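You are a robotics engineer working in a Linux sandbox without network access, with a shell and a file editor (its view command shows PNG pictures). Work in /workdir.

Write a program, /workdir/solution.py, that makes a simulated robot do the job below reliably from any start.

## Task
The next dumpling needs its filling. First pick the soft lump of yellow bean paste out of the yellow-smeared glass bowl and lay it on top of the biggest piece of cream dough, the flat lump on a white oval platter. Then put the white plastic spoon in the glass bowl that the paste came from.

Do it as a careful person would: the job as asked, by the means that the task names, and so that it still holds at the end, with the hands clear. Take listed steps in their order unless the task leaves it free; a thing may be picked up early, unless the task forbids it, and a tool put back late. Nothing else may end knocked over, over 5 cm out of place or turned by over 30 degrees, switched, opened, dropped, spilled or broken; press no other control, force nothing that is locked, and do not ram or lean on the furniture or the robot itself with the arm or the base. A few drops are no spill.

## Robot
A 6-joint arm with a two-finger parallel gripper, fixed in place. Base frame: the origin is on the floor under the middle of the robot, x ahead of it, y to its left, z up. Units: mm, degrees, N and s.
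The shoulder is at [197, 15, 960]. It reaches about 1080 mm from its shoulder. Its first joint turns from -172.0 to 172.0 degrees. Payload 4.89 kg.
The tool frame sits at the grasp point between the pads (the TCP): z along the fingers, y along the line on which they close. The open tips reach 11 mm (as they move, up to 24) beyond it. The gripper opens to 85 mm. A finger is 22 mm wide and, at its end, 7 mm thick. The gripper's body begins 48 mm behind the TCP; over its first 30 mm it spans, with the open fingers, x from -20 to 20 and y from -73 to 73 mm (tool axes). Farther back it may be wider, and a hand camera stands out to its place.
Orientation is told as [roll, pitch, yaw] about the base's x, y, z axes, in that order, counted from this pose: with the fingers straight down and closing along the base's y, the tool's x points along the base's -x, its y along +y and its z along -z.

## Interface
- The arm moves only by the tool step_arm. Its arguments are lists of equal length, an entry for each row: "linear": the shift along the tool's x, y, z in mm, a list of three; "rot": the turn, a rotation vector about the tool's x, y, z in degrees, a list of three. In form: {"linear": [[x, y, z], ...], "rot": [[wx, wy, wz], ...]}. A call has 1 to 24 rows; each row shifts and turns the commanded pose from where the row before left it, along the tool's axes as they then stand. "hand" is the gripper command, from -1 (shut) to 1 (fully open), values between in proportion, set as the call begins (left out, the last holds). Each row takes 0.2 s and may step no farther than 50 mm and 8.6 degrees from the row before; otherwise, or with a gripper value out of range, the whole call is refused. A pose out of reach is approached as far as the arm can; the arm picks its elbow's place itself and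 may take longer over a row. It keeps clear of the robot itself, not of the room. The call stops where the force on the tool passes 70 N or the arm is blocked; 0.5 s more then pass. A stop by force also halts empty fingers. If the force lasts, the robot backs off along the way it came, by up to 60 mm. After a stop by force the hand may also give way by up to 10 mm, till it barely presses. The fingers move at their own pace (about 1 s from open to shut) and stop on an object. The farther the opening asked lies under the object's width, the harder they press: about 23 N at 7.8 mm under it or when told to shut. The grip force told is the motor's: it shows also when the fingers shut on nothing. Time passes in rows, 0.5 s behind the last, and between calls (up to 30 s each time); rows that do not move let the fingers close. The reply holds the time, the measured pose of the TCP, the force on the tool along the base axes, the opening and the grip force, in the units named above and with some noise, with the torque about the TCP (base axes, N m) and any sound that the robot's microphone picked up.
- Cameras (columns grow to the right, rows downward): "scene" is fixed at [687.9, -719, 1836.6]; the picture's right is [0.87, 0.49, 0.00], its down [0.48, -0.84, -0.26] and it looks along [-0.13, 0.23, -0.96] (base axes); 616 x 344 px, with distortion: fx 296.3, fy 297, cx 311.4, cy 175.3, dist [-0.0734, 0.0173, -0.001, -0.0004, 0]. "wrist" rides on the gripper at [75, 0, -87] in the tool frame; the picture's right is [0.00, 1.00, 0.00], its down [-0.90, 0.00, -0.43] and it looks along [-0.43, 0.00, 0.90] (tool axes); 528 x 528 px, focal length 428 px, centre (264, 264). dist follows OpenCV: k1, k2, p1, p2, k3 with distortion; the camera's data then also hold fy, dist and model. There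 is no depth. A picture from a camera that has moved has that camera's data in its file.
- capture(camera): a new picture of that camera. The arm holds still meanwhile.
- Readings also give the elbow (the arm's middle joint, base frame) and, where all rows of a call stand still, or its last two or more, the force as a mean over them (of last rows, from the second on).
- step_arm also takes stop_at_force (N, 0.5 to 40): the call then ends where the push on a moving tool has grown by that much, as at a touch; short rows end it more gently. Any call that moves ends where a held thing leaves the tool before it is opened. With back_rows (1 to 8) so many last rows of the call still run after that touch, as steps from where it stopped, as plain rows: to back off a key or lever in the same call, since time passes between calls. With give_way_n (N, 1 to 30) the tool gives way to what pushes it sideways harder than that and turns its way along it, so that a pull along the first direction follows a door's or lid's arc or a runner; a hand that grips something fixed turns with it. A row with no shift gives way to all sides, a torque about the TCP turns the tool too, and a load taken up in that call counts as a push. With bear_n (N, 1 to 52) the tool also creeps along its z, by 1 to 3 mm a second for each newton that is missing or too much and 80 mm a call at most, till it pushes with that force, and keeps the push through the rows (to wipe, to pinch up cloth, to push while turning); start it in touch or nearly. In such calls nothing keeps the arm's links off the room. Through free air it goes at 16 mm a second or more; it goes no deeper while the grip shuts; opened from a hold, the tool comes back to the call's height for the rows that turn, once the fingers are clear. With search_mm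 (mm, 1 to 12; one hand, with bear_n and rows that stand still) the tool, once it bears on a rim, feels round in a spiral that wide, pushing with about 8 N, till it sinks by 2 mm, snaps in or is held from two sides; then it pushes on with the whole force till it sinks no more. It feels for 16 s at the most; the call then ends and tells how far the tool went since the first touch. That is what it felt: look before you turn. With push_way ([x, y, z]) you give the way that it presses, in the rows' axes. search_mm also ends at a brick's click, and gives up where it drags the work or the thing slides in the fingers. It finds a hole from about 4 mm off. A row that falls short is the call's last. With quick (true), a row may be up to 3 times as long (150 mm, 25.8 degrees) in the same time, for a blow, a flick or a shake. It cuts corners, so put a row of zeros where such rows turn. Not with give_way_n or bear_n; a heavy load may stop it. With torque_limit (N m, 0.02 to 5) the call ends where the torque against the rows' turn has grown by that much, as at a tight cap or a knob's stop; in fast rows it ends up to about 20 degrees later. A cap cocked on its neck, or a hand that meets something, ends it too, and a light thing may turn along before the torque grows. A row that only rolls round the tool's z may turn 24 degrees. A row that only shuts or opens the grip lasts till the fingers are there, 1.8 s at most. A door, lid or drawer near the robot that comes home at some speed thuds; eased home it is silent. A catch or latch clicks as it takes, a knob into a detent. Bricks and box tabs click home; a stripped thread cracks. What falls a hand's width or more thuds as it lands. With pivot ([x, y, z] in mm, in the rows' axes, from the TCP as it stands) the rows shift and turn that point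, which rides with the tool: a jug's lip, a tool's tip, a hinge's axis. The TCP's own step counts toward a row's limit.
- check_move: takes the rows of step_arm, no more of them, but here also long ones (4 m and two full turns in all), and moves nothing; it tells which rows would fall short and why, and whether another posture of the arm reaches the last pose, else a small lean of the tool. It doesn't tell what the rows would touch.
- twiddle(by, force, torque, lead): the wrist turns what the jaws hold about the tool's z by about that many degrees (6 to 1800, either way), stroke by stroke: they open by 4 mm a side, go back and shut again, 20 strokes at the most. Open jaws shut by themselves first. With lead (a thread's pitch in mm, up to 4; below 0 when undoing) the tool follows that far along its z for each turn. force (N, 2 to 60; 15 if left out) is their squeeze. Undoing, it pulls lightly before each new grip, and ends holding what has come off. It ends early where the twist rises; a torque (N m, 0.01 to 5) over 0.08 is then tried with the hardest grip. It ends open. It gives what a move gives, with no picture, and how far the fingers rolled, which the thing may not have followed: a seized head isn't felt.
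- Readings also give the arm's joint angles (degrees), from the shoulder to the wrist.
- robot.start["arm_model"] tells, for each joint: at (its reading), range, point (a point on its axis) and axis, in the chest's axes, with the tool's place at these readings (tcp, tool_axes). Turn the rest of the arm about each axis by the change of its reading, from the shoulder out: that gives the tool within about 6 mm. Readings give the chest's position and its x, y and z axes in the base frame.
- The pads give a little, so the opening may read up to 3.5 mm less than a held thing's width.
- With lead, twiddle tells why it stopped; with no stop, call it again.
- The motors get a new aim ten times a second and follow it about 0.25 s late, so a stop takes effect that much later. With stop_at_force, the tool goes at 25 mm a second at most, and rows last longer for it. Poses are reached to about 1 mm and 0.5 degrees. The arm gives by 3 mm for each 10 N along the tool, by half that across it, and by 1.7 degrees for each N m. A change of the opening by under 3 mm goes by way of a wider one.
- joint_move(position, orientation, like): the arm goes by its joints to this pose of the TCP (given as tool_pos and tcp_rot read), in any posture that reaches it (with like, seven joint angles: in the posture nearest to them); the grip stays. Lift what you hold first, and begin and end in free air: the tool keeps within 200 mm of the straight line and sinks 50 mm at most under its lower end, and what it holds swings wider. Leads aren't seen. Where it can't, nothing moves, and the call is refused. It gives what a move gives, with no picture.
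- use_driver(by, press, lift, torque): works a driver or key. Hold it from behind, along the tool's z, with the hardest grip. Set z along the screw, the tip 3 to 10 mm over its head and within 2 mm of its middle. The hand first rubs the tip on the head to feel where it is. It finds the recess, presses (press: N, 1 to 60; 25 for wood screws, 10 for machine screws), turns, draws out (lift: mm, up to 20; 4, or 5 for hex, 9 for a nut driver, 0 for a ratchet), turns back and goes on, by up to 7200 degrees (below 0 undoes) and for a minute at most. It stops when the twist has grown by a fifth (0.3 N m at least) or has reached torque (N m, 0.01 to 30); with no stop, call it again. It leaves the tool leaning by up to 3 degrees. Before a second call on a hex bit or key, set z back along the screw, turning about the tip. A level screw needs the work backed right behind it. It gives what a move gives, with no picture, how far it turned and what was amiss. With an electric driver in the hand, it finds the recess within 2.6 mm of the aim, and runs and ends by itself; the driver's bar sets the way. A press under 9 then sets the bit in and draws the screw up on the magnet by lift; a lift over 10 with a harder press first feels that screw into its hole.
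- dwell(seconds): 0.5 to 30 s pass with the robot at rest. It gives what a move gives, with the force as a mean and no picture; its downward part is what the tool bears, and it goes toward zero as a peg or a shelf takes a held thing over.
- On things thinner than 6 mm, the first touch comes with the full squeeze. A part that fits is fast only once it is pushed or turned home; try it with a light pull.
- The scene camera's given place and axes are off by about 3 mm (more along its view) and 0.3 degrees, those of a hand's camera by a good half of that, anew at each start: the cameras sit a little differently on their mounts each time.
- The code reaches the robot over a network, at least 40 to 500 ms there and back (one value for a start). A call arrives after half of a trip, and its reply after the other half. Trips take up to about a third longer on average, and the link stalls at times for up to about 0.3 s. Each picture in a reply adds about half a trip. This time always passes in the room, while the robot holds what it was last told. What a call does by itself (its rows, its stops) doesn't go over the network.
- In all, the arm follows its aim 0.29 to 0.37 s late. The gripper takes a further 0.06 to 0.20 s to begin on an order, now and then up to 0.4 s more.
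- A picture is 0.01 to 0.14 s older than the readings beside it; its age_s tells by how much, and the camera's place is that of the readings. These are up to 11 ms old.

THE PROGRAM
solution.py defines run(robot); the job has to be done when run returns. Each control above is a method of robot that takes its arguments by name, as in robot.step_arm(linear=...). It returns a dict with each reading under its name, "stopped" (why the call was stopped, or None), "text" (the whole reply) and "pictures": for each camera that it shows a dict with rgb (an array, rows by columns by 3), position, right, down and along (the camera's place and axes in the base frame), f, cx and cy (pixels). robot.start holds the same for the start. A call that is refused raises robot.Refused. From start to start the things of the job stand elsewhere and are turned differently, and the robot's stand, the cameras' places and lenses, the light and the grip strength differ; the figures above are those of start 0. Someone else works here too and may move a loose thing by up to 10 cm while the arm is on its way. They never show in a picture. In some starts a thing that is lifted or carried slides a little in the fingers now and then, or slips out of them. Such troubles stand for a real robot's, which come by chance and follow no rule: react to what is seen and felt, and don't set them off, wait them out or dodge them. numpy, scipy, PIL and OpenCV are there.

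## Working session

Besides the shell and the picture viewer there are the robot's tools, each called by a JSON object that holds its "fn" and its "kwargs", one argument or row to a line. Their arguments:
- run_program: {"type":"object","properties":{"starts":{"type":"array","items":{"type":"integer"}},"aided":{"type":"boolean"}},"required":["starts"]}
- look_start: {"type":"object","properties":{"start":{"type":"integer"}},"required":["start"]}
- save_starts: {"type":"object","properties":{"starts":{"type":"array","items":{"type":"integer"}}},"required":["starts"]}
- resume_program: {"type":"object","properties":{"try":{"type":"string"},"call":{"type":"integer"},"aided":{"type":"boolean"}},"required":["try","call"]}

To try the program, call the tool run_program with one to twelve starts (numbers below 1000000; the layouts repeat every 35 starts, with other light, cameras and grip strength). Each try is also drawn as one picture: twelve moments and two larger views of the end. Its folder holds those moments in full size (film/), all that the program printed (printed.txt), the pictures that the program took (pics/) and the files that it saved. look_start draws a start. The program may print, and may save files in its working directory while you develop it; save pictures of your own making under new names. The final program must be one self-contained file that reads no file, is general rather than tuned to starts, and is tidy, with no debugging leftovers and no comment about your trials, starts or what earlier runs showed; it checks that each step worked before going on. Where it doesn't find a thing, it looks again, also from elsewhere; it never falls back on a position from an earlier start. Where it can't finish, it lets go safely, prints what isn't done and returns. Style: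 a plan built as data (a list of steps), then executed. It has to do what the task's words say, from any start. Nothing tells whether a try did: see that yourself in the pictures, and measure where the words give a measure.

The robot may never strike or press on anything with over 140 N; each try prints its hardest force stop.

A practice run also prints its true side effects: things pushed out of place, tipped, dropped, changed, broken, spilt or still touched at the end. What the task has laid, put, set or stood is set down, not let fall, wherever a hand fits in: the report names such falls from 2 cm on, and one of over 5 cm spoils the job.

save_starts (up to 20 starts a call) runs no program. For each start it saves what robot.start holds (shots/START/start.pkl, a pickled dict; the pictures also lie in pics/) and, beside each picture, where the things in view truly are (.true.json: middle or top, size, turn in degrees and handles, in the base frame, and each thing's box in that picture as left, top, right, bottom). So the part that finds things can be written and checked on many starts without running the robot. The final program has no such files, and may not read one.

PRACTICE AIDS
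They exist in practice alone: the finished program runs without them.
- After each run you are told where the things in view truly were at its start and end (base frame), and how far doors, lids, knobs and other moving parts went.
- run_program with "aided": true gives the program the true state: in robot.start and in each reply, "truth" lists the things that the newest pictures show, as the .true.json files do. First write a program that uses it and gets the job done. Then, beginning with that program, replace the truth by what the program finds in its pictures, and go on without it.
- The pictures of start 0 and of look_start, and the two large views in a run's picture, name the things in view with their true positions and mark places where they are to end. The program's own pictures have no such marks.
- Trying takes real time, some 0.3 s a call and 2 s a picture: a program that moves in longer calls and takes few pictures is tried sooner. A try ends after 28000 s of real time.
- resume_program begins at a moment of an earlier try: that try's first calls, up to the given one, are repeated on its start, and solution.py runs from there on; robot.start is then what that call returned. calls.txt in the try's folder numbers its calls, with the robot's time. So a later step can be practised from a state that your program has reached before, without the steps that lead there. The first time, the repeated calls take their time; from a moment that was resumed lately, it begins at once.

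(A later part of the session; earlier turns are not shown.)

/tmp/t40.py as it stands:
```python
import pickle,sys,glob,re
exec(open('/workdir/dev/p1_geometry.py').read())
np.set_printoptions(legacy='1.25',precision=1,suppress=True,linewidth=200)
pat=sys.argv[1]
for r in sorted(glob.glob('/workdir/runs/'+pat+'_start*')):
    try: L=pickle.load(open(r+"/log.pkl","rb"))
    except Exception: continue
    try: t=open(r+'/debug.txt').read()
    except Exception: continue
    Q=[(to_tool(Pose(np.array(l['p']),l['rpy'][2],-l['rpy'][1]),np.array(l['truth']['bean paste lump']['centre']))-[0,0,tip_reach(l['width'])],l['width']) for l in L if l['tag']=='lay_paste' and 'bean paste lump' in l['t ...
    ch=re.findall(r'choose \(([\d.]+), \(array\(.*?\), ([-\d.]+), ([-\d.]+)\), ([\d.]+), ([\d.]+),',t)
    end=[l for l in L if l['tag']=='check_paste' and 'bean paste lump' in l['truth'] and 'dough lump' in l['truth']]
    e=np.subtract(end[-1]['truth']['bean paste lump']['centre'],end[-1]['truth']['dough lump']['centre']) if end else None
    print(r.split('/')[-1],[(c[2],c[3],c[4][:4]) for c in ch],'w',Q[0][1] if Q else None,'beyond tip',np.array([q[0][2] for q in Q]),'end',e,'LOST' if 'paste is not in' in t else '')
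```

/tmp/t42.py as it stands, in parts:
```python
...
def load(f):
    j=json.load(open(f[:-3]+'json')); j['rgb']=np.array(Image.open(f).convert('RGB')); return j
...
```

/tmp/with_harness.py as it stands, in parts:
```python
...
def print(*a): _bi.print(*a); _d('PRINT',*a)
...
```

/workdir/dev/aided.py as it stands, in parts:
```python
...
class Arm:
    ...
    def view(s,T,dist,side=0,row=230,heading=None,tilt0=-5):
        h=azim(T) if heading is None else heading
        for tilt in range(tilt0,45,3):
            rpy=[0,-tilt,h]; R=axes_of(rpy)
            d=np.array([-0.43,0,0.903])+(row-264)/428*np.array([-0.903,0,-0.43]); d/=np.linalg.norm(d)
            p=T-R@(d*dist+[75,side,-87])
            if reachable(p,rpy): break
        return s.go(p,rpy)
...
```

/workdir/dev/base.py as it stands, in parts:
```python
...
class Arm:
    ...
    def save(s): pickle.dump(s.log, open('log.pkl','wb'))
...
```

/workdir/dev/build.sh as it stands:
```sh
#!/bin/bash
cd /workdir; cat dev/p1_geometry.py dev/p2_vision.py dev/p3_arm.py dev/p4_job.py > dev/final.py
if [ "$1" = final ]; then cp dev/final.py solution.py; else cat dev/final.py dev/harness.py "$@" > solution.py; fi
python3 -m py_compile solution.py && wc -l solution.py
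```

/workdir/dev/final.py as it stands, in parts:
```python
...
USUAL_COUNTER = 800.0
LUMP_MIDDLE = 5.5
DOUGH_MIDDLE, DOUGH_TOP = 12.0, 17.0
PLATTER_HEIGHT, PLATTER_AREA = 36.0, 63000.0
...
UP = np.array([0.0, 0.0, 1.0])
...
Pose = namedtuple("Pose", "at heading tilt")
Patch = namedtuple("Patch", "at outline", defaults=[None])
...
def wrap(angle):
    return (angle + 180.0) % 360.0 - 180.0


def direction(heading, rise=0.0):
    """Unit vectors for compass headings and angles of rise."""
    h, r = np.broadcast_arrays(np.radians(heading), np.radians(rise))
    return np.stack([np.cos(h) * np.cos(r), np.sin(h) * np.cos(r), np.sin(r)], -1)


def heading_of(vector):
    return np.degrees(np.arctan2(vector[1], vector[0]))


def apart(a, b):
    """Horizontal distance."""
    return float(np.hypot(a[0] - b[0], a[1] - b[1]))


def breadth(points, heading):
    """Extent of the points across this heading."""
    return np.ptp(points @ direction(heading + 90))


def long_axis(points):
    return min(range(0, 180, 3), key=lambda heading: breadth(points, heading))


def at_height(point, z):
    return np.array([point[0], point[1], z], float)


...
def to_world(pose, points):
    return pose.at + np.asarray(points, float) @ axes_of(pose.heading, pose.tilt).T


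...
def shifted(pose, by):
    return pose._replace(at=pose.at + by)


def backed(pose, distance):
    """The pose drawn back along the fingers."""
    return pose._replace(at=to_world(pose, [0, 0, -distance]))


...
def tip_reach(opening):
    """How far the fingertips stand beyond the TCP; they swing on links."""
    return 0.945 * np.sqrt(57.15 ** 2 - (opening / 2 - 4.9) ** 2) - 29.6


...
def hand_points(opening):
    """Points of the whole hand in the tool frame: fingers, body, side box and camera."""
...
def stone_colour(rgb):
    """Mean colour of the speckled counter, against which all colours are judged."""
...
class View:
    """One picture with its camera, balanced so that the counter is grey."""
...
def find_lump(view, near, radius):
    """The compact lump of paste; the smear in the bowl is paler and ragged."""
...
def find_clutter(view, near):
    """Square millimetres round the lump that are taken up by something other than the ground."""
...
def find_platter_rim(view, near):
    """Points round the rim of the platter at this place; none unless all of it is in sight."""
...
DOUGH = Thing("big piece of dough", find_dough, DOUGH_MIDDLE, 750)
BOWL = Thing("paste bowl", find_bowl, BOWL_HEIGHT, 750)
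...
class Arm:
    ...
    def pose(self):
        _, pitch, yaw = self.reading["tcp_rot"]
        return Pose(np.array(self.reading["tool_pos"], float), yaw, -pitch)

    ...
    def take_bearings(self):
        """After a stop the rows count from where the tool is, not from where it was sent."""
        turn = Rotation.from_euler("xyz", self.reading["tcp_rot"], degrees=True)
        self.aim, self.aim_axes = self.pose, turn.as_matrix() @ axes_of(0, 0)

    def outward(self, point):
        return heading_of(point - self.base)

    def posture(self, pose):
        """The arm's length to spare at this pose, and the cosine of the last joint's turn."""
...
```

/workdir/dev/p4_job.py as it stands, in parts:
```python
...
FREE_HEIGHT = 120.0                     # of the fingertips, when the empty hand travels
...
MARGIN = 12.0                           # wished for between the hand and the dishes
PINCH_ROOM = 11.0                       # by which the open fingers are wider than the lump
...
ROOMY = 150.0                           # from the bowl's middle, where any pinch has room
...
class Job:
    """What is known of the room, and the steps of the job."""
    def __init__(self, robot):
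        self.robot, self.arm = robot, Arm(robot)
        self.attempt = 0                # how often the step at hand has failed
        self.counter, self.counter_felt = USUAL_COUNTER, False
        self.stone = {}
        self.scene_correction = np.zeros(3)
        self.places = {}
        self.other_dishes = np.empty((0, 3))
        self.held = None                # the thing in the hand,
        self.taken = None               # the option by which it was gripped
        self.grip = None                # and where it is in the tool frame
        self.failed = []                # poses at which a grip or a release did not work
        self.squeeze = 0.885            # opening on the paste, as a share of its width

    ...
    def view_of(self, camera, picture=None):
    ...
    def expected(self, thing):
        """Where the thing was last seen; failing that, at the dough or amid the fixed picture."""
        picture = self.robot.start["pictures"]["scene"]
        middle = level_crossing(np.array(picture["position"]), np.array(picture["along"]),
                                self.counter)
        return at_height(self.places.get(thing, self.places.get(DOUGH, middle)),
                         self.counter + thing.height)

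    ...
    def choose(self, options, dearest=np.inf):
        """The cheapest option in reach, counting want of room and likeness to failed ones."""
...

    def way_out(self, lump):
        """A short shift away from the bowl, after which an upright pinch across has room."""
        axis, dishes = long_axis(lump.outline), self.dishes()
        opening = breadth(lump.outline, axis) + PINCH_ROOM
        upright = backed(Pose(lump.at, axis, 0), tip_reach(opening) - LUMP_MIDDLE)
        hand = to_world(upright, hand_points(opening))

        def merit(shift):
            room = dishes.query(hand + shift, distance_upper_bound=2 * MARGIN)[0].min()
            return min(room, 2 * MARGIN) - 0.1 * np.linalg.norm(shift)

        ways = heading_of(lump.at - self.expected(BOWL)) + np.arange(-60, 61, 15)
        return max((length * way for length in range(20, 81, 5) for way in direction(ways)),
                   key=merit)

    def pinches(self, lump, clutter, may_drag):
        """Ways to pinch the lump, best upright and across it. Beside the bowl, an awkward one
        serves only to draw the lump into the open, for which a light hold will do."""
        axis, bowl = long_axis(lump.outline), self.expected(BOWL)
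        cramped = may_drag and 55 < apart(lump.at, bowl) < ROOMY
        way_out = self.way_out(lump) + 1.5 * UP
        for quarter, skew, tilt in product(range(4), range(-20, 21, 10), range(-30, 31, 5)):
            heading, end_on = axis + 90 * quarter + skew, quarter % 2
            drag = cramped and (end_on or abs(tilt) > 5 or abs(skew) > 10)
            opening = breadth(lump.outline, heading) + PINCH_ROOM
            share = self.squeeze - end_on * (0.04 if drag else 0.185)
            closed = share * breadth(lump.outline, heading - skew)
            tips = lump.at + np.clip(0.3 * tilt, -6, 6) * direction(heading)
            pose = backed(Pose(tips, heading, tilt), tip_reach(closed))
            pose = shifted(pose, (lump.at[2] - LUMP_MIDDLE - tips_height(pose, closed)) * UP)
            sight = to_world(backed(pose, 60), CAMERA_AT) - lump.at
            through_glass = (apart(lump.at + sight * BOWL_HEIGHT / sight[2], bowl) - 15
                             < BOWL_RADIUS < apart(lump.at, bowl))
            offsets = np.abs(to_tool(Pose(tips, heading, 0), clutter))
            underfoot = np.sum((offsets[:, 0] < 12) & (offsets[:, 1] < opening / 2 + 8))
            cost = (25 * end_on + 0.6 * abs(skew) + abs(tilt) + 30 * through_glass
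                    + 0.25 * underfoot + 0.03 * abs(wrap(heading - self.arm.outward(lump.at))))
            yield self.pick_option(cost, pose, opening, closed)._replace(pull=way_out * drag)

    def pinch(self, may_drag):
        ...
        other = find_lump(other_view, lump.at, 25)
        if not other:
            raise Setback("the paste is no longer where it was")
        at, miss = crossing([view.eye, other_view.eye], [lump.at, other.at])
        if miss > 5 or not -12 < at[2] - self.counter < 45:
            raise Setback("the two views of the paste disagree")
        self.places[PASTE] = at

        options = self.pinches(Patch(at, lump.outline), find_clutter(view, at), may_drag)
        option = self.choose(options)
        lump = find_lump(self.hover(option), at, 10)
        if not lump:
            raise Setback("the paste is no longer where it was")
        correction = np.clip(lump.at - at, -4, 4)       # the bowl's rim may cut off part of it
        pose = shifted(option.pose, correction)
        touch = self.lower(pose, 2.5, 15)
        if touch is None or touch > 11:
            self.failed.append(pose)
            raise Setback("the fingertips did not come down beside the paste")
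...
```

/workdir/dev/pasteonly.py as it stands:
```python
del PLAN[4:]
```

```bash
cd /workdir; python3 - <<'E'
def rep(a,b):
    global s
    assert s.count(a)==1,a
    s=s.replace(a,b)
p='dev/p4_job.py'; s=open(p).read()
old=s[s.index("    def way_out(self, lump):"):s.index("            tips = lump.at + np.clip(0.3 * tilt")]
rep(old,'''    def way_out(self, lump):
        """A short shift away from the bowl, to where an upright pinch has room and is in reach."""
        axis, dishes = long_axis(lump.outline), self.dishes()
        opening = breadth(lump.outline, axis) + PINCH_ROOM
        upright = backed(Pose(lump.at, axis, 0), tip_reach(opening) - LUMP_MIDDLE)
        hand = to_world(upright, hand_points(opening))
        aloft = Pose(upright.at + FREE_HEIGHT * UP, self.arm.outward(lump.at), 0)

        def merit(shift):
            room = dishes.query(hand + shift, distance_upper_bound=2 * MARGIN)[0].min()
            spare = self.arm.posture(shifted(aloft, shift))[0]
            return min(room, 2 * MARGIN) + 0.3 * min(spare, 0) - 0.1 * np.linalg.norm(shift)

        ways = heading_of(lump.at - self.expected(BOWL)) + np.arange(-75, 76, 15)
        return max((length * way for length in range(20, 91, 5) for way in direction(ways)),
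                   key=merit)

    def pinches(self, lump, view, may_drag):
        """Ways to pinch the lump, best upright and across it. Beside the bowl, an awkward one
        serves only to draw the lump into the open, for which a light hold will do."""
        axis, bowl = long_axis(lump.outline), self.expected(BOWL)
        cramped = may_drag and 55 < apart(lump.at, bowl) < ROOMY
        way_out, clutter = self.way_out(lump) + 1.5 * UP, find_clutter(view, lump.at)
        side_seen = LUMP_SIDE * (lump.at - view.eye) / (view.eye[2] - lump.at[2])
        for quarter, skew, tilt in product(range(4), range(-20, 21, 10), range(-30, 31, 5)):
            square, end_on = axis + 90 * quarter, quarter % 2
            heading, drag = square + skew, cramped and (end_on or abs(tilt) > 15)
            opening = breadth(lump.outline, heading) + PINCH_ROOM
            width = breadth(lump.outline, square) - abs(side_seen @ direction(square + 90))
            closed = width * (self.squeeze - 0.14 * (end_on and not drag))
''')
rep("""        options = self.pinches(Patch(at, lump.outline), find_clutter(view, at), may_drag)
        option = self.choose(options)
""","""        option = self.choose(self.pinches(Patch(at, lump.outline), view, may_drag))
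""")
rep("self.squeeze = 0.885            #","self.squeeze = 0.897            #")
open(p,'w').write(s)
p='dev/p1_geometry.py'; s=open(p).read()
rep("LUMP_MIDDLE = 5.5\n","LUMP_MIDDLE, LUMP_SIDE = 5.5, 8.0\n")
open(p,'w').write(s)
E
dev/build.sh dev/pasteonly.py; cat > /tmp/t54.py <<'E'
import pickle,glob,re,time
exec(open('/workdir/dev/final.py').read())
np.set_printoptions(legacy='1.25',precision=0,suppress=True,linewidth=200)
class R: pass
for r in ['070_start12','070_start82','064_start47','070_start148','069_start43','070_start19','063_start5','064_start25','064_start20','065_start125','064_start24','064_start7','064_start14','063_start15','064_start45','064_start1']:
    n=int(r.split('start')[1]); L=pickle.load(open(f'/workdir/runs/{r}/log.pkl','rb')); t=open(f'/workdir/runs/{r}/debug.txt').read()
    rb=R(); rb.start=pickle.load(open(f'/workdir/shots/{n%35}/start.pkl','rb')); job=Job(rb)
    T=L[2]['truth']; at=np.array(T['bean paste lump']['centre'])
    sc=job.view_of('scene',rb.start['pictures']['scene'])
    job.places[BOWL]=at_height(T['glass paste bowl']['centre'],864); job.places[DOUGH]=np.array(T['dough lump']['centre'])
    job.other_dishes=find_platter_rim(sc,at_height(job.places[DOUGH],836))
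    job.arm.reading=dict(tool_pos=L[3]['p'],tcp_rot=L[3]['rpy'],grip_width=85); job.arm.take_bearings()
    v=View(L[2]['pic'],stone_colour(L[0]['pic']['rgb'])); f=find_lump(v,at,10)
    o=job.choose(job.pinches(f,v,True)); ax=long_axis(f.outline)
    print('%-13s'%r,'cost %.0f heading %.0f (axis %d) tilt %d open %.1f closed %.1f'%(o.cost,o.pose.heading%360,ax,o.pose.tilt,o.opening,o.closed),'pull',o.pull,'rel %.0f'%wrap(heading_of(o.pull)-o.pose.heading-180), len(job.other_dishes))
E
python3 /tmp/t54.py
```

```text
1236 solution.py
070_start12   cost 43 heading 225 (axis 135) tilt 15 open 47.4 closed 30.0 pull [40. 29.  2.] rel -9 402
070_start82   cost 54 heading 229 (axis 129) tilt 20 open 47.3 closed 30.3 pull [41. 29.  2.] rel -14 402
064_start47   cost 43 heading 225 (axis 135) tilt 15 open 47.1 closed 29.6 pull [40. 30.  2.] rel -8 402
070_start148  cost 28 heading 222 (axis 132) tilt 0 open 47.6 closed 30.1 pull [30. 26.  2.] rel -1 406
069_start43   cost 28 heading 222 (axis 132) tilt 0 open 47.6 closed 30.1 pull [31. 26.  2.] rel -2 406
070_start19   cost 28 heading 295 (axis 135) tilt 15 open 35.7 closed 18.8 pull [-0.  0.  0.] rel 65 405
063_start5    cost 23 heading 289 (axis 129) tilt 10 open 37.4 closed 18.6 pull [0. 0. 0.] rel -109 402
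064_start25   cost 11 heading 305 (axis 135) tilt 5 open 33.2 closed 19.1 pull [0. 0. 0.] rel -125 405
064_start20   cost 59 heading 239 (axis 129) tilt 20 open 46.3 closed 30.8 pull [-43.  55.   2.] rel 69 406
065_start125  cost 58 heading 225 (axis 135) tilt 30 open 47.1 closed 30.4 pull [-28.  59.   2.] rel 70 406
064_start24   cost 28 heading 222 (axis 132) tilt 0 open 46.9 closed 30.4 pull [43. 13.  2.] rel -25 406
064_start7    cost 28 heading 225 (axis 135) tilt 0 open 47.1 closed 30.5 pull [36. 17.  2.] rel -20 407
064_start14   cost 39 heading 215 (axis 135) tilt 5 open 47.1 closed 30.2 pull [54. 10.  2.] rel -24 405
063_start15   cost 27 heading 42 (axis 132) tilt 0 open 47.6 closed 31.0 pull [17. 30.  2.] rel -162 406
064_start45   cost 44 heading 209 (axis 129) tilt 10 open 46.5 closed 30.2 pull [59. 12.  2.] rel -17 403
064_start1    cost 5 heading 312 (axis 132) tilt -5 open 32.2 closed 18.8 pull [0. 0. 0.] rel -132 405
```

{"fn": "run_program", "kwargs": {
  "starts": [12,47,82,19,124,148,5,20],
  "aided": true
}}

```text
start 12: the program ran to its end; ended at 520 s after 362 calls; force stops 0; side effects: harm booked: pinched (dough, law dumpling: 0 to 1); picture: runs/071_start12/film.png
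truly, at the start (base frame, mm): bean paste lump middle [706.0, -595.0, 805.0]; dough lump middle [712.0, -313.0, 810.0]; plastic spoon middle [824.0, -334.0, 823.0], turned -174.0 degrees; glass paste bowl middle [619.0, -658.0, 832.0], turned -3.0 degrees; leaf shred middle [547.0, -494.0, 801.0]; leaf shred middle [553.0, -503.0, 801.0]
truly, at the end (base frame, mm): dough lump middle [723.0, -303.0, 813.0]; plastic spoon middle [823.0, -333.0, 823.0], turned -174.0 degrees; glass paste bowl middle [619.0, -658.0, 832.0], turned -3.0 degrees; untied leaf parcel middle [774.0, -445.0, 811.0]; untied leaf parcel middle [805.0, -415.0, 810.0]; oval platter middle [757.0, -358.0, 818.0], turned -150.0 degrees; dough piece middle [748.0, -333.0, 811.0]; dough piece middle [741.0, -316.0, 810.0]; glass oil bowl middle [956.0, -615.0, 832.0], turned -135.0 degrees; rice bowl middle [1013.0, -487.0, 826.0], turned -135.0 degrees; leaf shred middle [1013.0, -581.0, 801.0]; leaf tie middle [1083.0, -296.0, 817.0]; tied leaf parcel middle [1064.0, -253.0, 813.0]; tied leaf parcel middle [1054.0, -221.0, 810.0]; banana leaf middle [1009.0, -747.0, 801.0]; tied leaf parcel middle [1091.0, -224.0, 810.0]
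truly, parts that move: top island drawer unit drawer slides from 0 (shut) to 475 (open) mm: 0 at the start, 0 to 0 on the way, 0 at the end; second island drawer unit drawer slides from 0 (shut) to 475 (open) mm: 0 at the start, 0 to 0 on the way, 0 at the end
check paste: the paste does not lie on the dough
check paste: the paste does not lie on the dough
lay paste: the paste hung loosely from the fingertips
grip paste: the bean paste is not to be seen
grip paste: the bean paste is not to be seen
grip paste: the bean paste is not to be seen
grip paste: the bean paste is not to be seen
grip paste: the bean paste is not to be seen
grip paste: the bean paste is not to be seen
grip paste: the bean paste is not to be seen
grip paste: the bean paste is not to be seen
Not done: pinch the bean paste; lay it on the biggest piece of dough; see that it lies there

start 47: the program ran to its end; ended at 103 s after 47 calls; force stops 0; side effects: none; picture: runs/071_start47/film.png
truly, at the start (base frame, mm): bean paste lump middle [706.0, -595.0, 805.0]; dough lump middle [712.0, -313.0, 810.0]; plastic spoon middle [824.0, -334.0, 823.0], turned -174.0 degrees; glass paste bowl middle [620.0, -657.0, 832.0], turned -3.0 degrees; dough piece middle [741.0, -315.0, 811.0]; dough piece middle [749.0, -334.0, 811.0]; oval platter middle [758.0, -358.0, 818.0], turned -150.0 degrees; untied leaf parcel middle [806.0, -416.0, 810.0]; untied leaf parcel middle [775.0, -445.0, 811.0]
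truly, at the end (base frame, mm): bean paste lump middle [707.0, -317.0, 821.0]; dough lump middle [712.0, -313.0, 810.0]; plastic spoon middle [824.0, -334.0, 823.0], turned -174.0 degrees; glass paste bowl middle [620.0, -657.0, 832.0], turned -3.0 degrees; dough piece middle [741.0, -315.0, 811.0]; dough piece middle [749.0, -334.0, 811.0]; oval platter middle [758.0, -358.0, 818.0], turned -150.0 degrees; untied leaf parcel middle [806.0, -416.0, 810.0]; untied leaf parcel middle [775.0, -445.0, 811.0]; rice bowl middle [1013.0, -487.0, 826.0], turned -135.0 degrees; tied leaf parcel middle [1054.0, -221.0, 810.0]; tied leaf parcel middle [1064.0, -253.0, 813.0]; leaf tie middle [1083.0, -296.0, 817.0]; glass oil bowl middle [956.0, -614.0, 832.0], turned -135.0 degrees
truly, parts that move: top island drawer unit drawer slides from 0 (shut) to 475 (open) mm: 0 at the start, 0 to 0 on the way, 0 at the end
Done: the paste lies on the dough and the spoon in the paste bowl.

start 82: the program ran to its end; ended at 106 s after 47 calls; force stops 0; side effects: none; picture: runs/071_start82/film.png
truly, at the start (base frame, mm): bean paste lump middle [706.0, -595.0, 805.0]; dough lump middle [712.0, -313.0, 810.0]; plastic spoon middle [824.0, -334.0, 823.0], turned -174.0 degrees; glass paste bowl middle [620.0, -657.0, 832.0], turned -3.0 degrees; leaf shred middle [547.0, -494.0, 801.0]; leaf shred middle [553.0, -503.0, 801.0]; dinner plate middle [333.0, -856.0, 812.0], turned -135.0 degrees
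truly, at the end (base frame, mm): bean paste lump middle [711.0, -314.0, 821.0]; dough lump middle [712.0, -313.0, 810.0]; plastic spoon middle [824.0, -334.0, 823.0], turned -174.0 degrees; glass paste bowl middle [620.0, -657.0, 832.0], turned -3.0 degrees; dough piece middle [741.0, -315.0, 811.0]; dough piece middle [749.0, -334.0, 811.0]; oval platter middle [758.0, -358.0, 818.0], turned -150.0 degrees; untied leaf parcel middle [806.0, -416.0, 810.0]; untied leaf parcel middle [775.0, -445.0, 811.0]; rice bowl middle [1013.0, -487.0, 826.0], turned -135.0 degrees; leaf tie middle [1083.0, -296.0, 817.0]; glass oil bowl middle [956.0, -614.0, 832.0], turned -135.0 degrees
truly, parts that move: top island drawer unit drawer slides from 0 (shut) to 475 (open) mm: 0 at the start, 0 to 0 on the way, 0 at the end
Done: the paste lies on the dough and the spoon in the paste bowl.

start 19: the program ran to its end; ended at 92 s after 43 calls; force stops 0; side effects: none; picture: runs/071_start19/film.png
truly, at the start (base frame, mm): bean paste lump middle [741.0, -560.0, 805.0]; dough lump middle [748.0, -277.0, 810.0]; plastic spoon middle [859.0, -298.0, 823.0], turned -174.0 degrees; glass paste bowl middle [721.0, -680.0, 832.0], turned -168.0 degrees; leaf shred middle [582.0, -459.0, 801.0]; leaf shred middle [588.0, -468.0, 801.0]; dough piece middle [776.0, -280.0, 811.0]; dough piece middle [784.0, -298.0, 811.0]; oval platter middle [793.0, -323.0, 818.0], turned -151.0 degrees; untied leaf parcel middle [810.0, -410.0, 811.0]; untied leaf parcel middle [842.0, -380.0, 810.0]
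truly, at the end (base frame, mm): bean paste lump middle [743.0, -279.0, 821.0]; dough lump middle [748.0, -277.0, 810.0]; plastic spoon middle [859.0, -298.0, 823.0], turned -174.0 degrees; glass paste bowl middle [721.0, -680.0, 832.0], turned -168.0 degrees; dough piece middle [776.0, -280.0, 811.0]; dough piece middle [784.0, -298.0, 811.0]; oval platter middle [793.0, -323.0, 818.0], turned -151.0 degrees; untied leaf parcel middle [842.0, -380.0, 810.0]; untied leaf parcel middle [810.0, -410.0, 811.0]; leaf shred middle [582.0, -459.0, 801.0]; leaf shred middle [588.0, -468.0, 801.0]; rice bowl middle [1049.0, -452.0, 826.0], turned -135.0 degrees; tied leaf parcel middle [1089.0, -186.0, 810.0]; tied leaf parcel middle [1099.0, -218.0, 813.0]; leaf tie middle [1119.0, -260.0, 817.0]; glass oil bowl middle [992.0, -579.0, 832.0], turned -135.0 degrees
truly, parts that move: top island drawer unit drawer slides from 0 (shut) to 475 (open) mm: 0 at the start, 0 to 0 on the way, 0 at the end
Done: the paste lies on the dough and the spoon in the paste bowl.

start 124: the program ran to its end; ended at 64 s after 32 calls; force stops 0; side effects: none; picture: runs/071_start124/film.png
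truly, at the start (base frame, mm): bean paste lump middle [741.0, -560.0, 805.0]; dough lump middle [748.0, -277.0, 810.0]; plastic spoon middle [859.0, -298.0, 823.0], turned -174.0 degrees; glass paste bowl middle [721.0, -680.0, 832.0], turned -168.0 degrees; dough piece middle [776.0, -280.0, 811.0]; dough piece middle [784.0, -298.0, 811.0]; oval platter middle [793.0, -323.0, 818.0], turned -150.0 degrees; untied leaf parcel middle [810.0, -410.0, 811.0]; untied leaf parcel middle [842.0, -380.0, 810.0]
truly, at the end (base frame, mm): bean paste lump middle [747.0, -280.0, 821.0]; dough lump middle [748.0, -277.0, 810.0]; plastic spoon middle [859.0, -298.0, 823.0], turned -174.0 degrees; glass paste bowl middle [721.0, -680.0, 832.0], turned -168.0 degrees; dough piece middle [776.0, -280.0, 811.0]; dough piece middle [784.0, -298.0, 811.0]; oval platter middle [793.0, -323.0, 818.0], turned -150.0 degrees; untied leaf parcel middle [842.0, -380.0, 810.0]; untied leaf parcel middle [810.0, -410.0, 811.0]; rice bowl middle [1049.0, -452.0, 826.0], turned -135.0 degrees; tied leaf parcel middle [1089.0, -185.0, 810.0]; tied leaf parcel middle [1099.0, -218.0, 813.0]; leaf tie middle [1119.0, -260.0, 817.0]; glass oil bowl middle [992.0, -579.0, 832.0], turned -135.0 degrees
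truly, parts that move: top island drawer unit drawer slides from 0 (shut) to 475 (open) mm: 0 at the start, 0 to 0 on the way, 0 at the end
Done: the paste lies on the dough and the spoon in the paste bowl.

start 148: the program ran to its end; ended at 97 s after 47 calls; force stops 0; side effects: none; picture: runs/071_start148/film.png
truly, at the start (base frame, mm): bean paste lump middle [706.0, -595.0, 805.0]; dough lump middle [712.0, -313.0, 810.0]; plastic spoon middle [824.0, -334.0, 823.0], turned -174.0 degrees; glass paste bowl middle [615.0, -672.0, 832.0], turned 162.0 degrees; leaf shred middle [547.0, -494.0, 801.0]; dough piece middle [741.0, -315.0, 811.0]; leaf shred middle [553.0, -503.0, 801.0]; dough piece middle [749.0, -334.0, 811.0]; oval platter middle [758.0, -358.0, 818.0], turned -150.0 degrees; untied leaf parcel middle [775.0, -445.0, 811.0]; untied leaf parcel middle [806.0, -416.0, 810.0]
truly, at the end (base frame, mm): bean paste lump middle [708.0, -316.0, 821.0]; dough lump middle [712.0, -313.0, 810.0]; plastic spoon middle [824.0, -334.0, 823.0], turned -174.0 degrees; glass paste bowl middle [615.0, -672.0, 832.0], turned 162.0 degrees; dough piece middle [741.0, -315.0, 811.0]; dough piece middle [749.0, -334.0, 811.0]; oval platter middle [758.0, -358.0, 818.0], turned -150.0 degrees; untied leaf parcel middle [806.0, -416.0, 810.0]; untied leaf parcel middle [775.0, -445.0, 811.0]; leaf shred middle [547.0, -494.0, 801.0]; leaf shred middle [553.0, -503.0, 801.0]; rice bowl middle [1013.0, -487.0, 826.0], turned -135.0 degrees; glass oil bowl middle [956.0, -614.0, 832.0], turned -135.0 degrees
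truly, parts that move: top island drawer unit drawer slides from 0 (shut) to 475 (open) mm: 0 at the start, 0 to 0 on the way, 0 at the end
Done: the paste lies on the dough and the spoon in the paste bowl.

start 5: the program ran to its end; ended at 62 s after 32 calls; force stops 0; side effects: none; picture: runs/071_start5/film.png
truly, at the start (base frame, mm): bean paste lump middle [706.0, -595.0, 805.0]; dough lump middle [712.0, -313.0, 810.0]; plastic spoon middle [824.0, -334.0, 823.0], turned -174.0 degrees; glass paste bowl middle [673.0, -719.0, 832.0], turned -42.0 degrees
truly, at the end (base frame, mm): bean paste lump middle [711.0, -314.0, 821.0]; dough lump middle [712.0, -313.0, 810.0]; plastic spoon middle [824.0, -334.0, 823.0], turned -174.0 degrees; glass paste bowl middle [673.0, -719.0, 832.0], turned -42.0 degrees; dough piece middle [741.0, -315.0, 811.0]; dough piece middle [749.0, -334.0, 811.0]; oval platter middle [758.0, -358.0, 818.0], turned -150.0 degrees; untied leaf parcel middle [806.0, -416.0, 810.0]; untied leaf parcel middle [775.0, -445.0, 811.0]; rice bowl middle [1013.0, -487.0, 826.0], turned -135.0 degrees; tied leaf parcel middle [1054.0, -221.0, 810.0]; tied leaf parcel middle [1064.0, -253.0, 813.0]; leaf tie middle [1083.0, -296.0, 817.0]; glass oil bowl middle [956.0, -614.0, 832.0], turned -135.0 degrees; tied leaf parcel middle [1091.0, -224.0, 810.0]
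truly, parts that move: second island drawer unit drawer slides from 0 (shut) to 475 (open) mm: 0 at the start, 0 to 0 on the way, 0 at the end; third island drawer unit drawer slides from 0 (shut) to 475 (open) mm: 0 at the start, 0 to 0 on the way, 0 at the end
Done: the paste lies on the dough and the spoon in the paste bowl.

start 20: the program ran to its end; ended at 99 s after 47 calls; force stops 0; side effects: none; picture: runs/071_start20/film.png
truly, at the start (base frame, mm): bean paste lump middle [706.0, -525.0, 805.0]; dough lump middle [712.0, -242.0, 810.0]; plastic spoon middle [824.0, -263.0, 823.0], turned -174.0 degrees; glass paste bowl middle [670.0, -621.0, 832.0], turned -136.0 degrees; dough piece middle [741.0, -245.0, 811.0]; dough piece middle [749.0, -263.0, 811.0]; oval platter middle [758.0, -288.0, 818.0], turned -151.0 degrees
truly, at the end (base frame, mm): bean paste lump middle [712.0, -242.0, 821.0]; dough lump middle [712.0, -242.0, 810.0]; plastic spoon middle [824.0, -263.0, 823.0], turned -174.0 degrees; glass paste bowl middle [670.0, -621.0, 832.0], turned -136.0 degrees; dough piece middle [741.0, -245.0, 811.0]; dough piece middle [749.0, -263.0, 811.0]; oval platter middle [758.0, -288.0, 818.0], turned -151.0 degrees; untied leaf parcel middle [806.0, -345.0, 810.0]; untied leaf parcel middle [775.0, -375.0, 811.0]; rice bowl middle [1013.0, -417.0, 826.0], turned -135.0 degrees; glass oil bowl middle [956.0, -544.0, 832.0], turned -135.0 degrees
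truly, parts that move: top island drawer unit drawer slides from 0 (shut) to 475 (open) mm: 0 at the start, 0 to 0 on the way, 0 at the end
Done: the paste lies on the dough and the spoon in the paste bowl.
```

```bash
cd /workdir; python3 /tmp/t40.py 071
```

```text
071_start12 [('20.0', '46.5', '29.5'), ('5.0', '33.2', '18.8'), ('0.0', '29.5', '16.5'), ('0.0', '28.8', '14.2')] w 18.5 beyond tip [-2.9 -2.6 -2.4 -2.1 -1.9 -2.3  3. ] end [-36.  -9. -21.] 
071_start124 [('15.0', '36.6', '18.7')] w 18.9 beyond tip [-2.3 -2.9 -2.5] end [-1. -3. 11.] 
071_start148 [('0.0', '47.4', '29.9'), ('0.0', '32.9', '19.3')] w 19.5 beyond tip [-3.6 -3.1 -3.1] end [-4. -3. 11.] 
071_start19 [('25.0', '33.0', '18.7'), ('0.0', '32.7', '18.9')] w 18.8 beyond tip [-3.7 -4.4 -3.6] end [-5. -2. 11.] 
071_start20 [('30.0', '46.4', '30.1'), ('0.0', '33.2', '19.5')] w 19.7 beyond tip [-3.4 -3.6 -3.9] end [ 0.  0. 11.] 
071_start47 [('5.0', '47.7', '30.2'), ('5.0', '32.9', '19.4')] w 19.7 beyond tip [-2.7 -2.5 -2.1] end [-5. -4. 11.] 
071_start5 [('10.0', '36.6', '18.7')] w 18.6 beyond tip [-2.6 -2.7 -2.3] end [-1. -1. 11.] 
071_start82 [('10.0', '47.3', '29.9'), ('0.0', '32.9', '19.4')] w 19.6 beyond tip [-4.  -4.  -3.5] end [-1. -1. 11.] 
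```

```bash
cd /workdir; grep -n "choose\|TRUE bean\|TRUE dough\|PRINT\|lower \|release/set\|resting\|put_back" runs/071_start12/debug.txt | cut -c1-150 | head -60; python3 - <<'E'
import pickle,numpy as np,cv2
from PIL import Image
out=[]
L=pickle.load(open('/workdir/runs/071_start12/log.pkl','rb'))
for i in range(8,26):
    if L[i]['cam']!='wrist': continue
    im=cv2.resize(L[i]['pic']['rgb'][140:420,124:404].copy(),(240,240),interpolation=cv2.INTER_AREA)
    cv2.putText(im,f"{i} {L[i]['tag']} w{L[i]['width']}",(4,14),0,0.45,(255,0,0),1); out.append(im)
while len(out)%6: out.append(np.zeros_like(out[0]))
Image.fromarray(np.vstack([np.hstack(out[i:i+6]) for i in range(0,len(out),6)])).save('/tmp/a.png')
E
```

```text
1:      TRUE bean paste lump [706.0, -595.0, 805.0] None None
2:      TRUE dough lump [712.0, -313.0, 810.0] None None
29:       choose (53.6, (array([ 705.3, -592.9,  829.3]), 232.0, 20.0), 46.5, 29.584694290947887, 'counter', 804.5)
37:       lower -5.295774028520555
45:22 t=52.0 grip_paste/release/set_opening 1 {'hand': 0.09} [759.4, -570.0, 829.5] [-0.1, -20.2, -128.1] w 46.3 0.0 F [0.5, -0.3, 0.5]  
49:      TRUE bean paste lump [753.0, -578.0, 805.0] None None
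57:       choose (5.7, (array([ 751.3, -576.4,  827.9]), 297.0, 5.0), 33.2, 18.827964261264782, 'counter', 799.9)
65:       lower -3.68050267256217
72:      TRUE bean paste lump [750.0, -572.0, 882.0] None None
76:      TRUE bean paste lump [745.0, -332.0, 868.0] None None
78:       choose (24.2, (array([ 708.9, -314.5,  842.8]), -103.3, 5.2), 27.5, None, 'counter', 799.9)
81:      TRUE bean paste lump [708.0, -313.0, 861.0] None None
85:       lower None
86:46 t=98.3 lay_paste/release/set_opening 1 {'hand': -0.35} [708.9, -314.4, 843.9] [0.0, -4.8, -103.1] w 27.6 0.0 F [0.9, 0.3, 0.2]  
90:      TRUE bean paste lump [720.0, -360.0, 811.0] None None
96:       resting [ 716.7 -358.4  822.4]
97:PRINT check paste: the paste does not lie on the dough
107:       choose (11.0, (array([ 718.7, -359.6,  833.3]), 333.0, 0.0), 29.5, 16.538975113137365, 'counter', 799.9)
115:       lower -2.7019026257863743
120:      TRUE bean paste lump [720.0, -360.0, 881.0] None None
121:      TRUE dough lump [708.0, -339.0, 839.0] None None
125:      TRUE bean paste lump [745.0, -332.0, 865.0] None None
126:      TRUE dough lump [722.0, -310.0, 826.0] None None
128:       choose (20.7, (array([ 717.6, -312.5,  842. ]), -87.4, -0.1), 25.8, None, 'counter', 799.9)
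131:      TRUE bean paste lump [717.0, -312.0, 860.0] None None
132:      TRUE dough lump [724.0, -304.0, 819.0] None None
136:       lower None
137:72 t=143.2 lay_paste/release/set_opening 1 {'hand': -0.39} [716.7, -313.2, 842.7] [0.2, 0.1, -87.5] w 25.4 0.0 F [0.7, 0.5, 0.0]  
141:      TRUE bean paste lump [685.0, -311.0, 813.0] None None
142:      TRUE dough lump [725.0, -302.0, 834.0] None None
146:      TRUE dough lump [721.0, -302.0, 834.0] None None
149:       resting [ 681.9 -311.2  822.4]
150:PRINT check paste: the paste does not lie on the dough
158:      TRUE dough lump [725.0, -294.0, 834.0] None None
161:       choose (21.5, (array([ 682.8, -312. ,  837. ]), 267.0, 0.0), 28.8, 14.209916971841881, 'counter', 799.9)
166:      TRUE dough lump [726.0, -305.0, 819.0] None None
170:       lower 1.0861239829464466
177:      TRUE bean paste lump [684.0, -311.0, 874.0] None None
178:      TRUE dough lump [725.0, -304.0, 821.0] None None
180:94 t=185.1 lay_paste/paste_in_hand/put_back/travel/move/send 4 {} [682.5, -313.1, 943.6] [-0.2, 0.0, -92.8] w 13.6 0.3 F [0.1, 0.9, 0.0]  
181:95 t=190.8 lay_paste/paste_in_hand/put_back/feel/send 24 {'stop_at_force': 1.5} [683.2, -310.0, 871.3] [-0.2, 0.0, -93.3] w 13.6 0.4 F [0.1, -0.3,
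182:96 t=194.3 lay_paste/paste_in_hand/put_back/feel/send 13 {'stop_at_force': 1.5} [681.7, -308.3, 837.9] [-0.2, 0.0, -93.3] w 14.2 0.0 F [-0.3, -0.3
183:97 t=195.8 lay_paste/paste_in_hand/put_back/release/set_opening 1 {'hand': -0.32} [681.9, -308.3, 838.2] [-0.2, 0.0, -93.2] w 28.8 0.0 F [0.4, 0.5
184:98 t=198.5 lay_paste/paste_in_hand/put_back/release/rise/move/send 9 {} [682.2, -308.8, 942.1] [-0.2, 0.0, -93.3] w 28.8 0.0 F [-0.6, -1.3, -0.6] 
185:PRINT lay paste: the paste hung loosely from the fingertips
188:      TRUE bean paste lump [681.0, -310.0, 812.0] None None
189:      TRUE dough lump [723.0, -303.0, 813.0] None None
234:PRINT grip paste: the bean paste is not to be seen
281:PRINT grip paste: the bean paste is not to be seen
328:PRINT grip paste: the bean paste is not to be seen
375:PRINT grip paste: the bean paste is not to be seen
422:PRINT grip paste: the bean paste is not to be seen
469:PRINT grip paste: the bean paste is not to be seen
516:PRINT grip paste: the bean paste is not to be seen
563:PRINT grip paste: the bean paste is not to be seen
564:PRINT Not done: pinch the bean paste; lay it on the biggest piece of dough; see that it lies there
```

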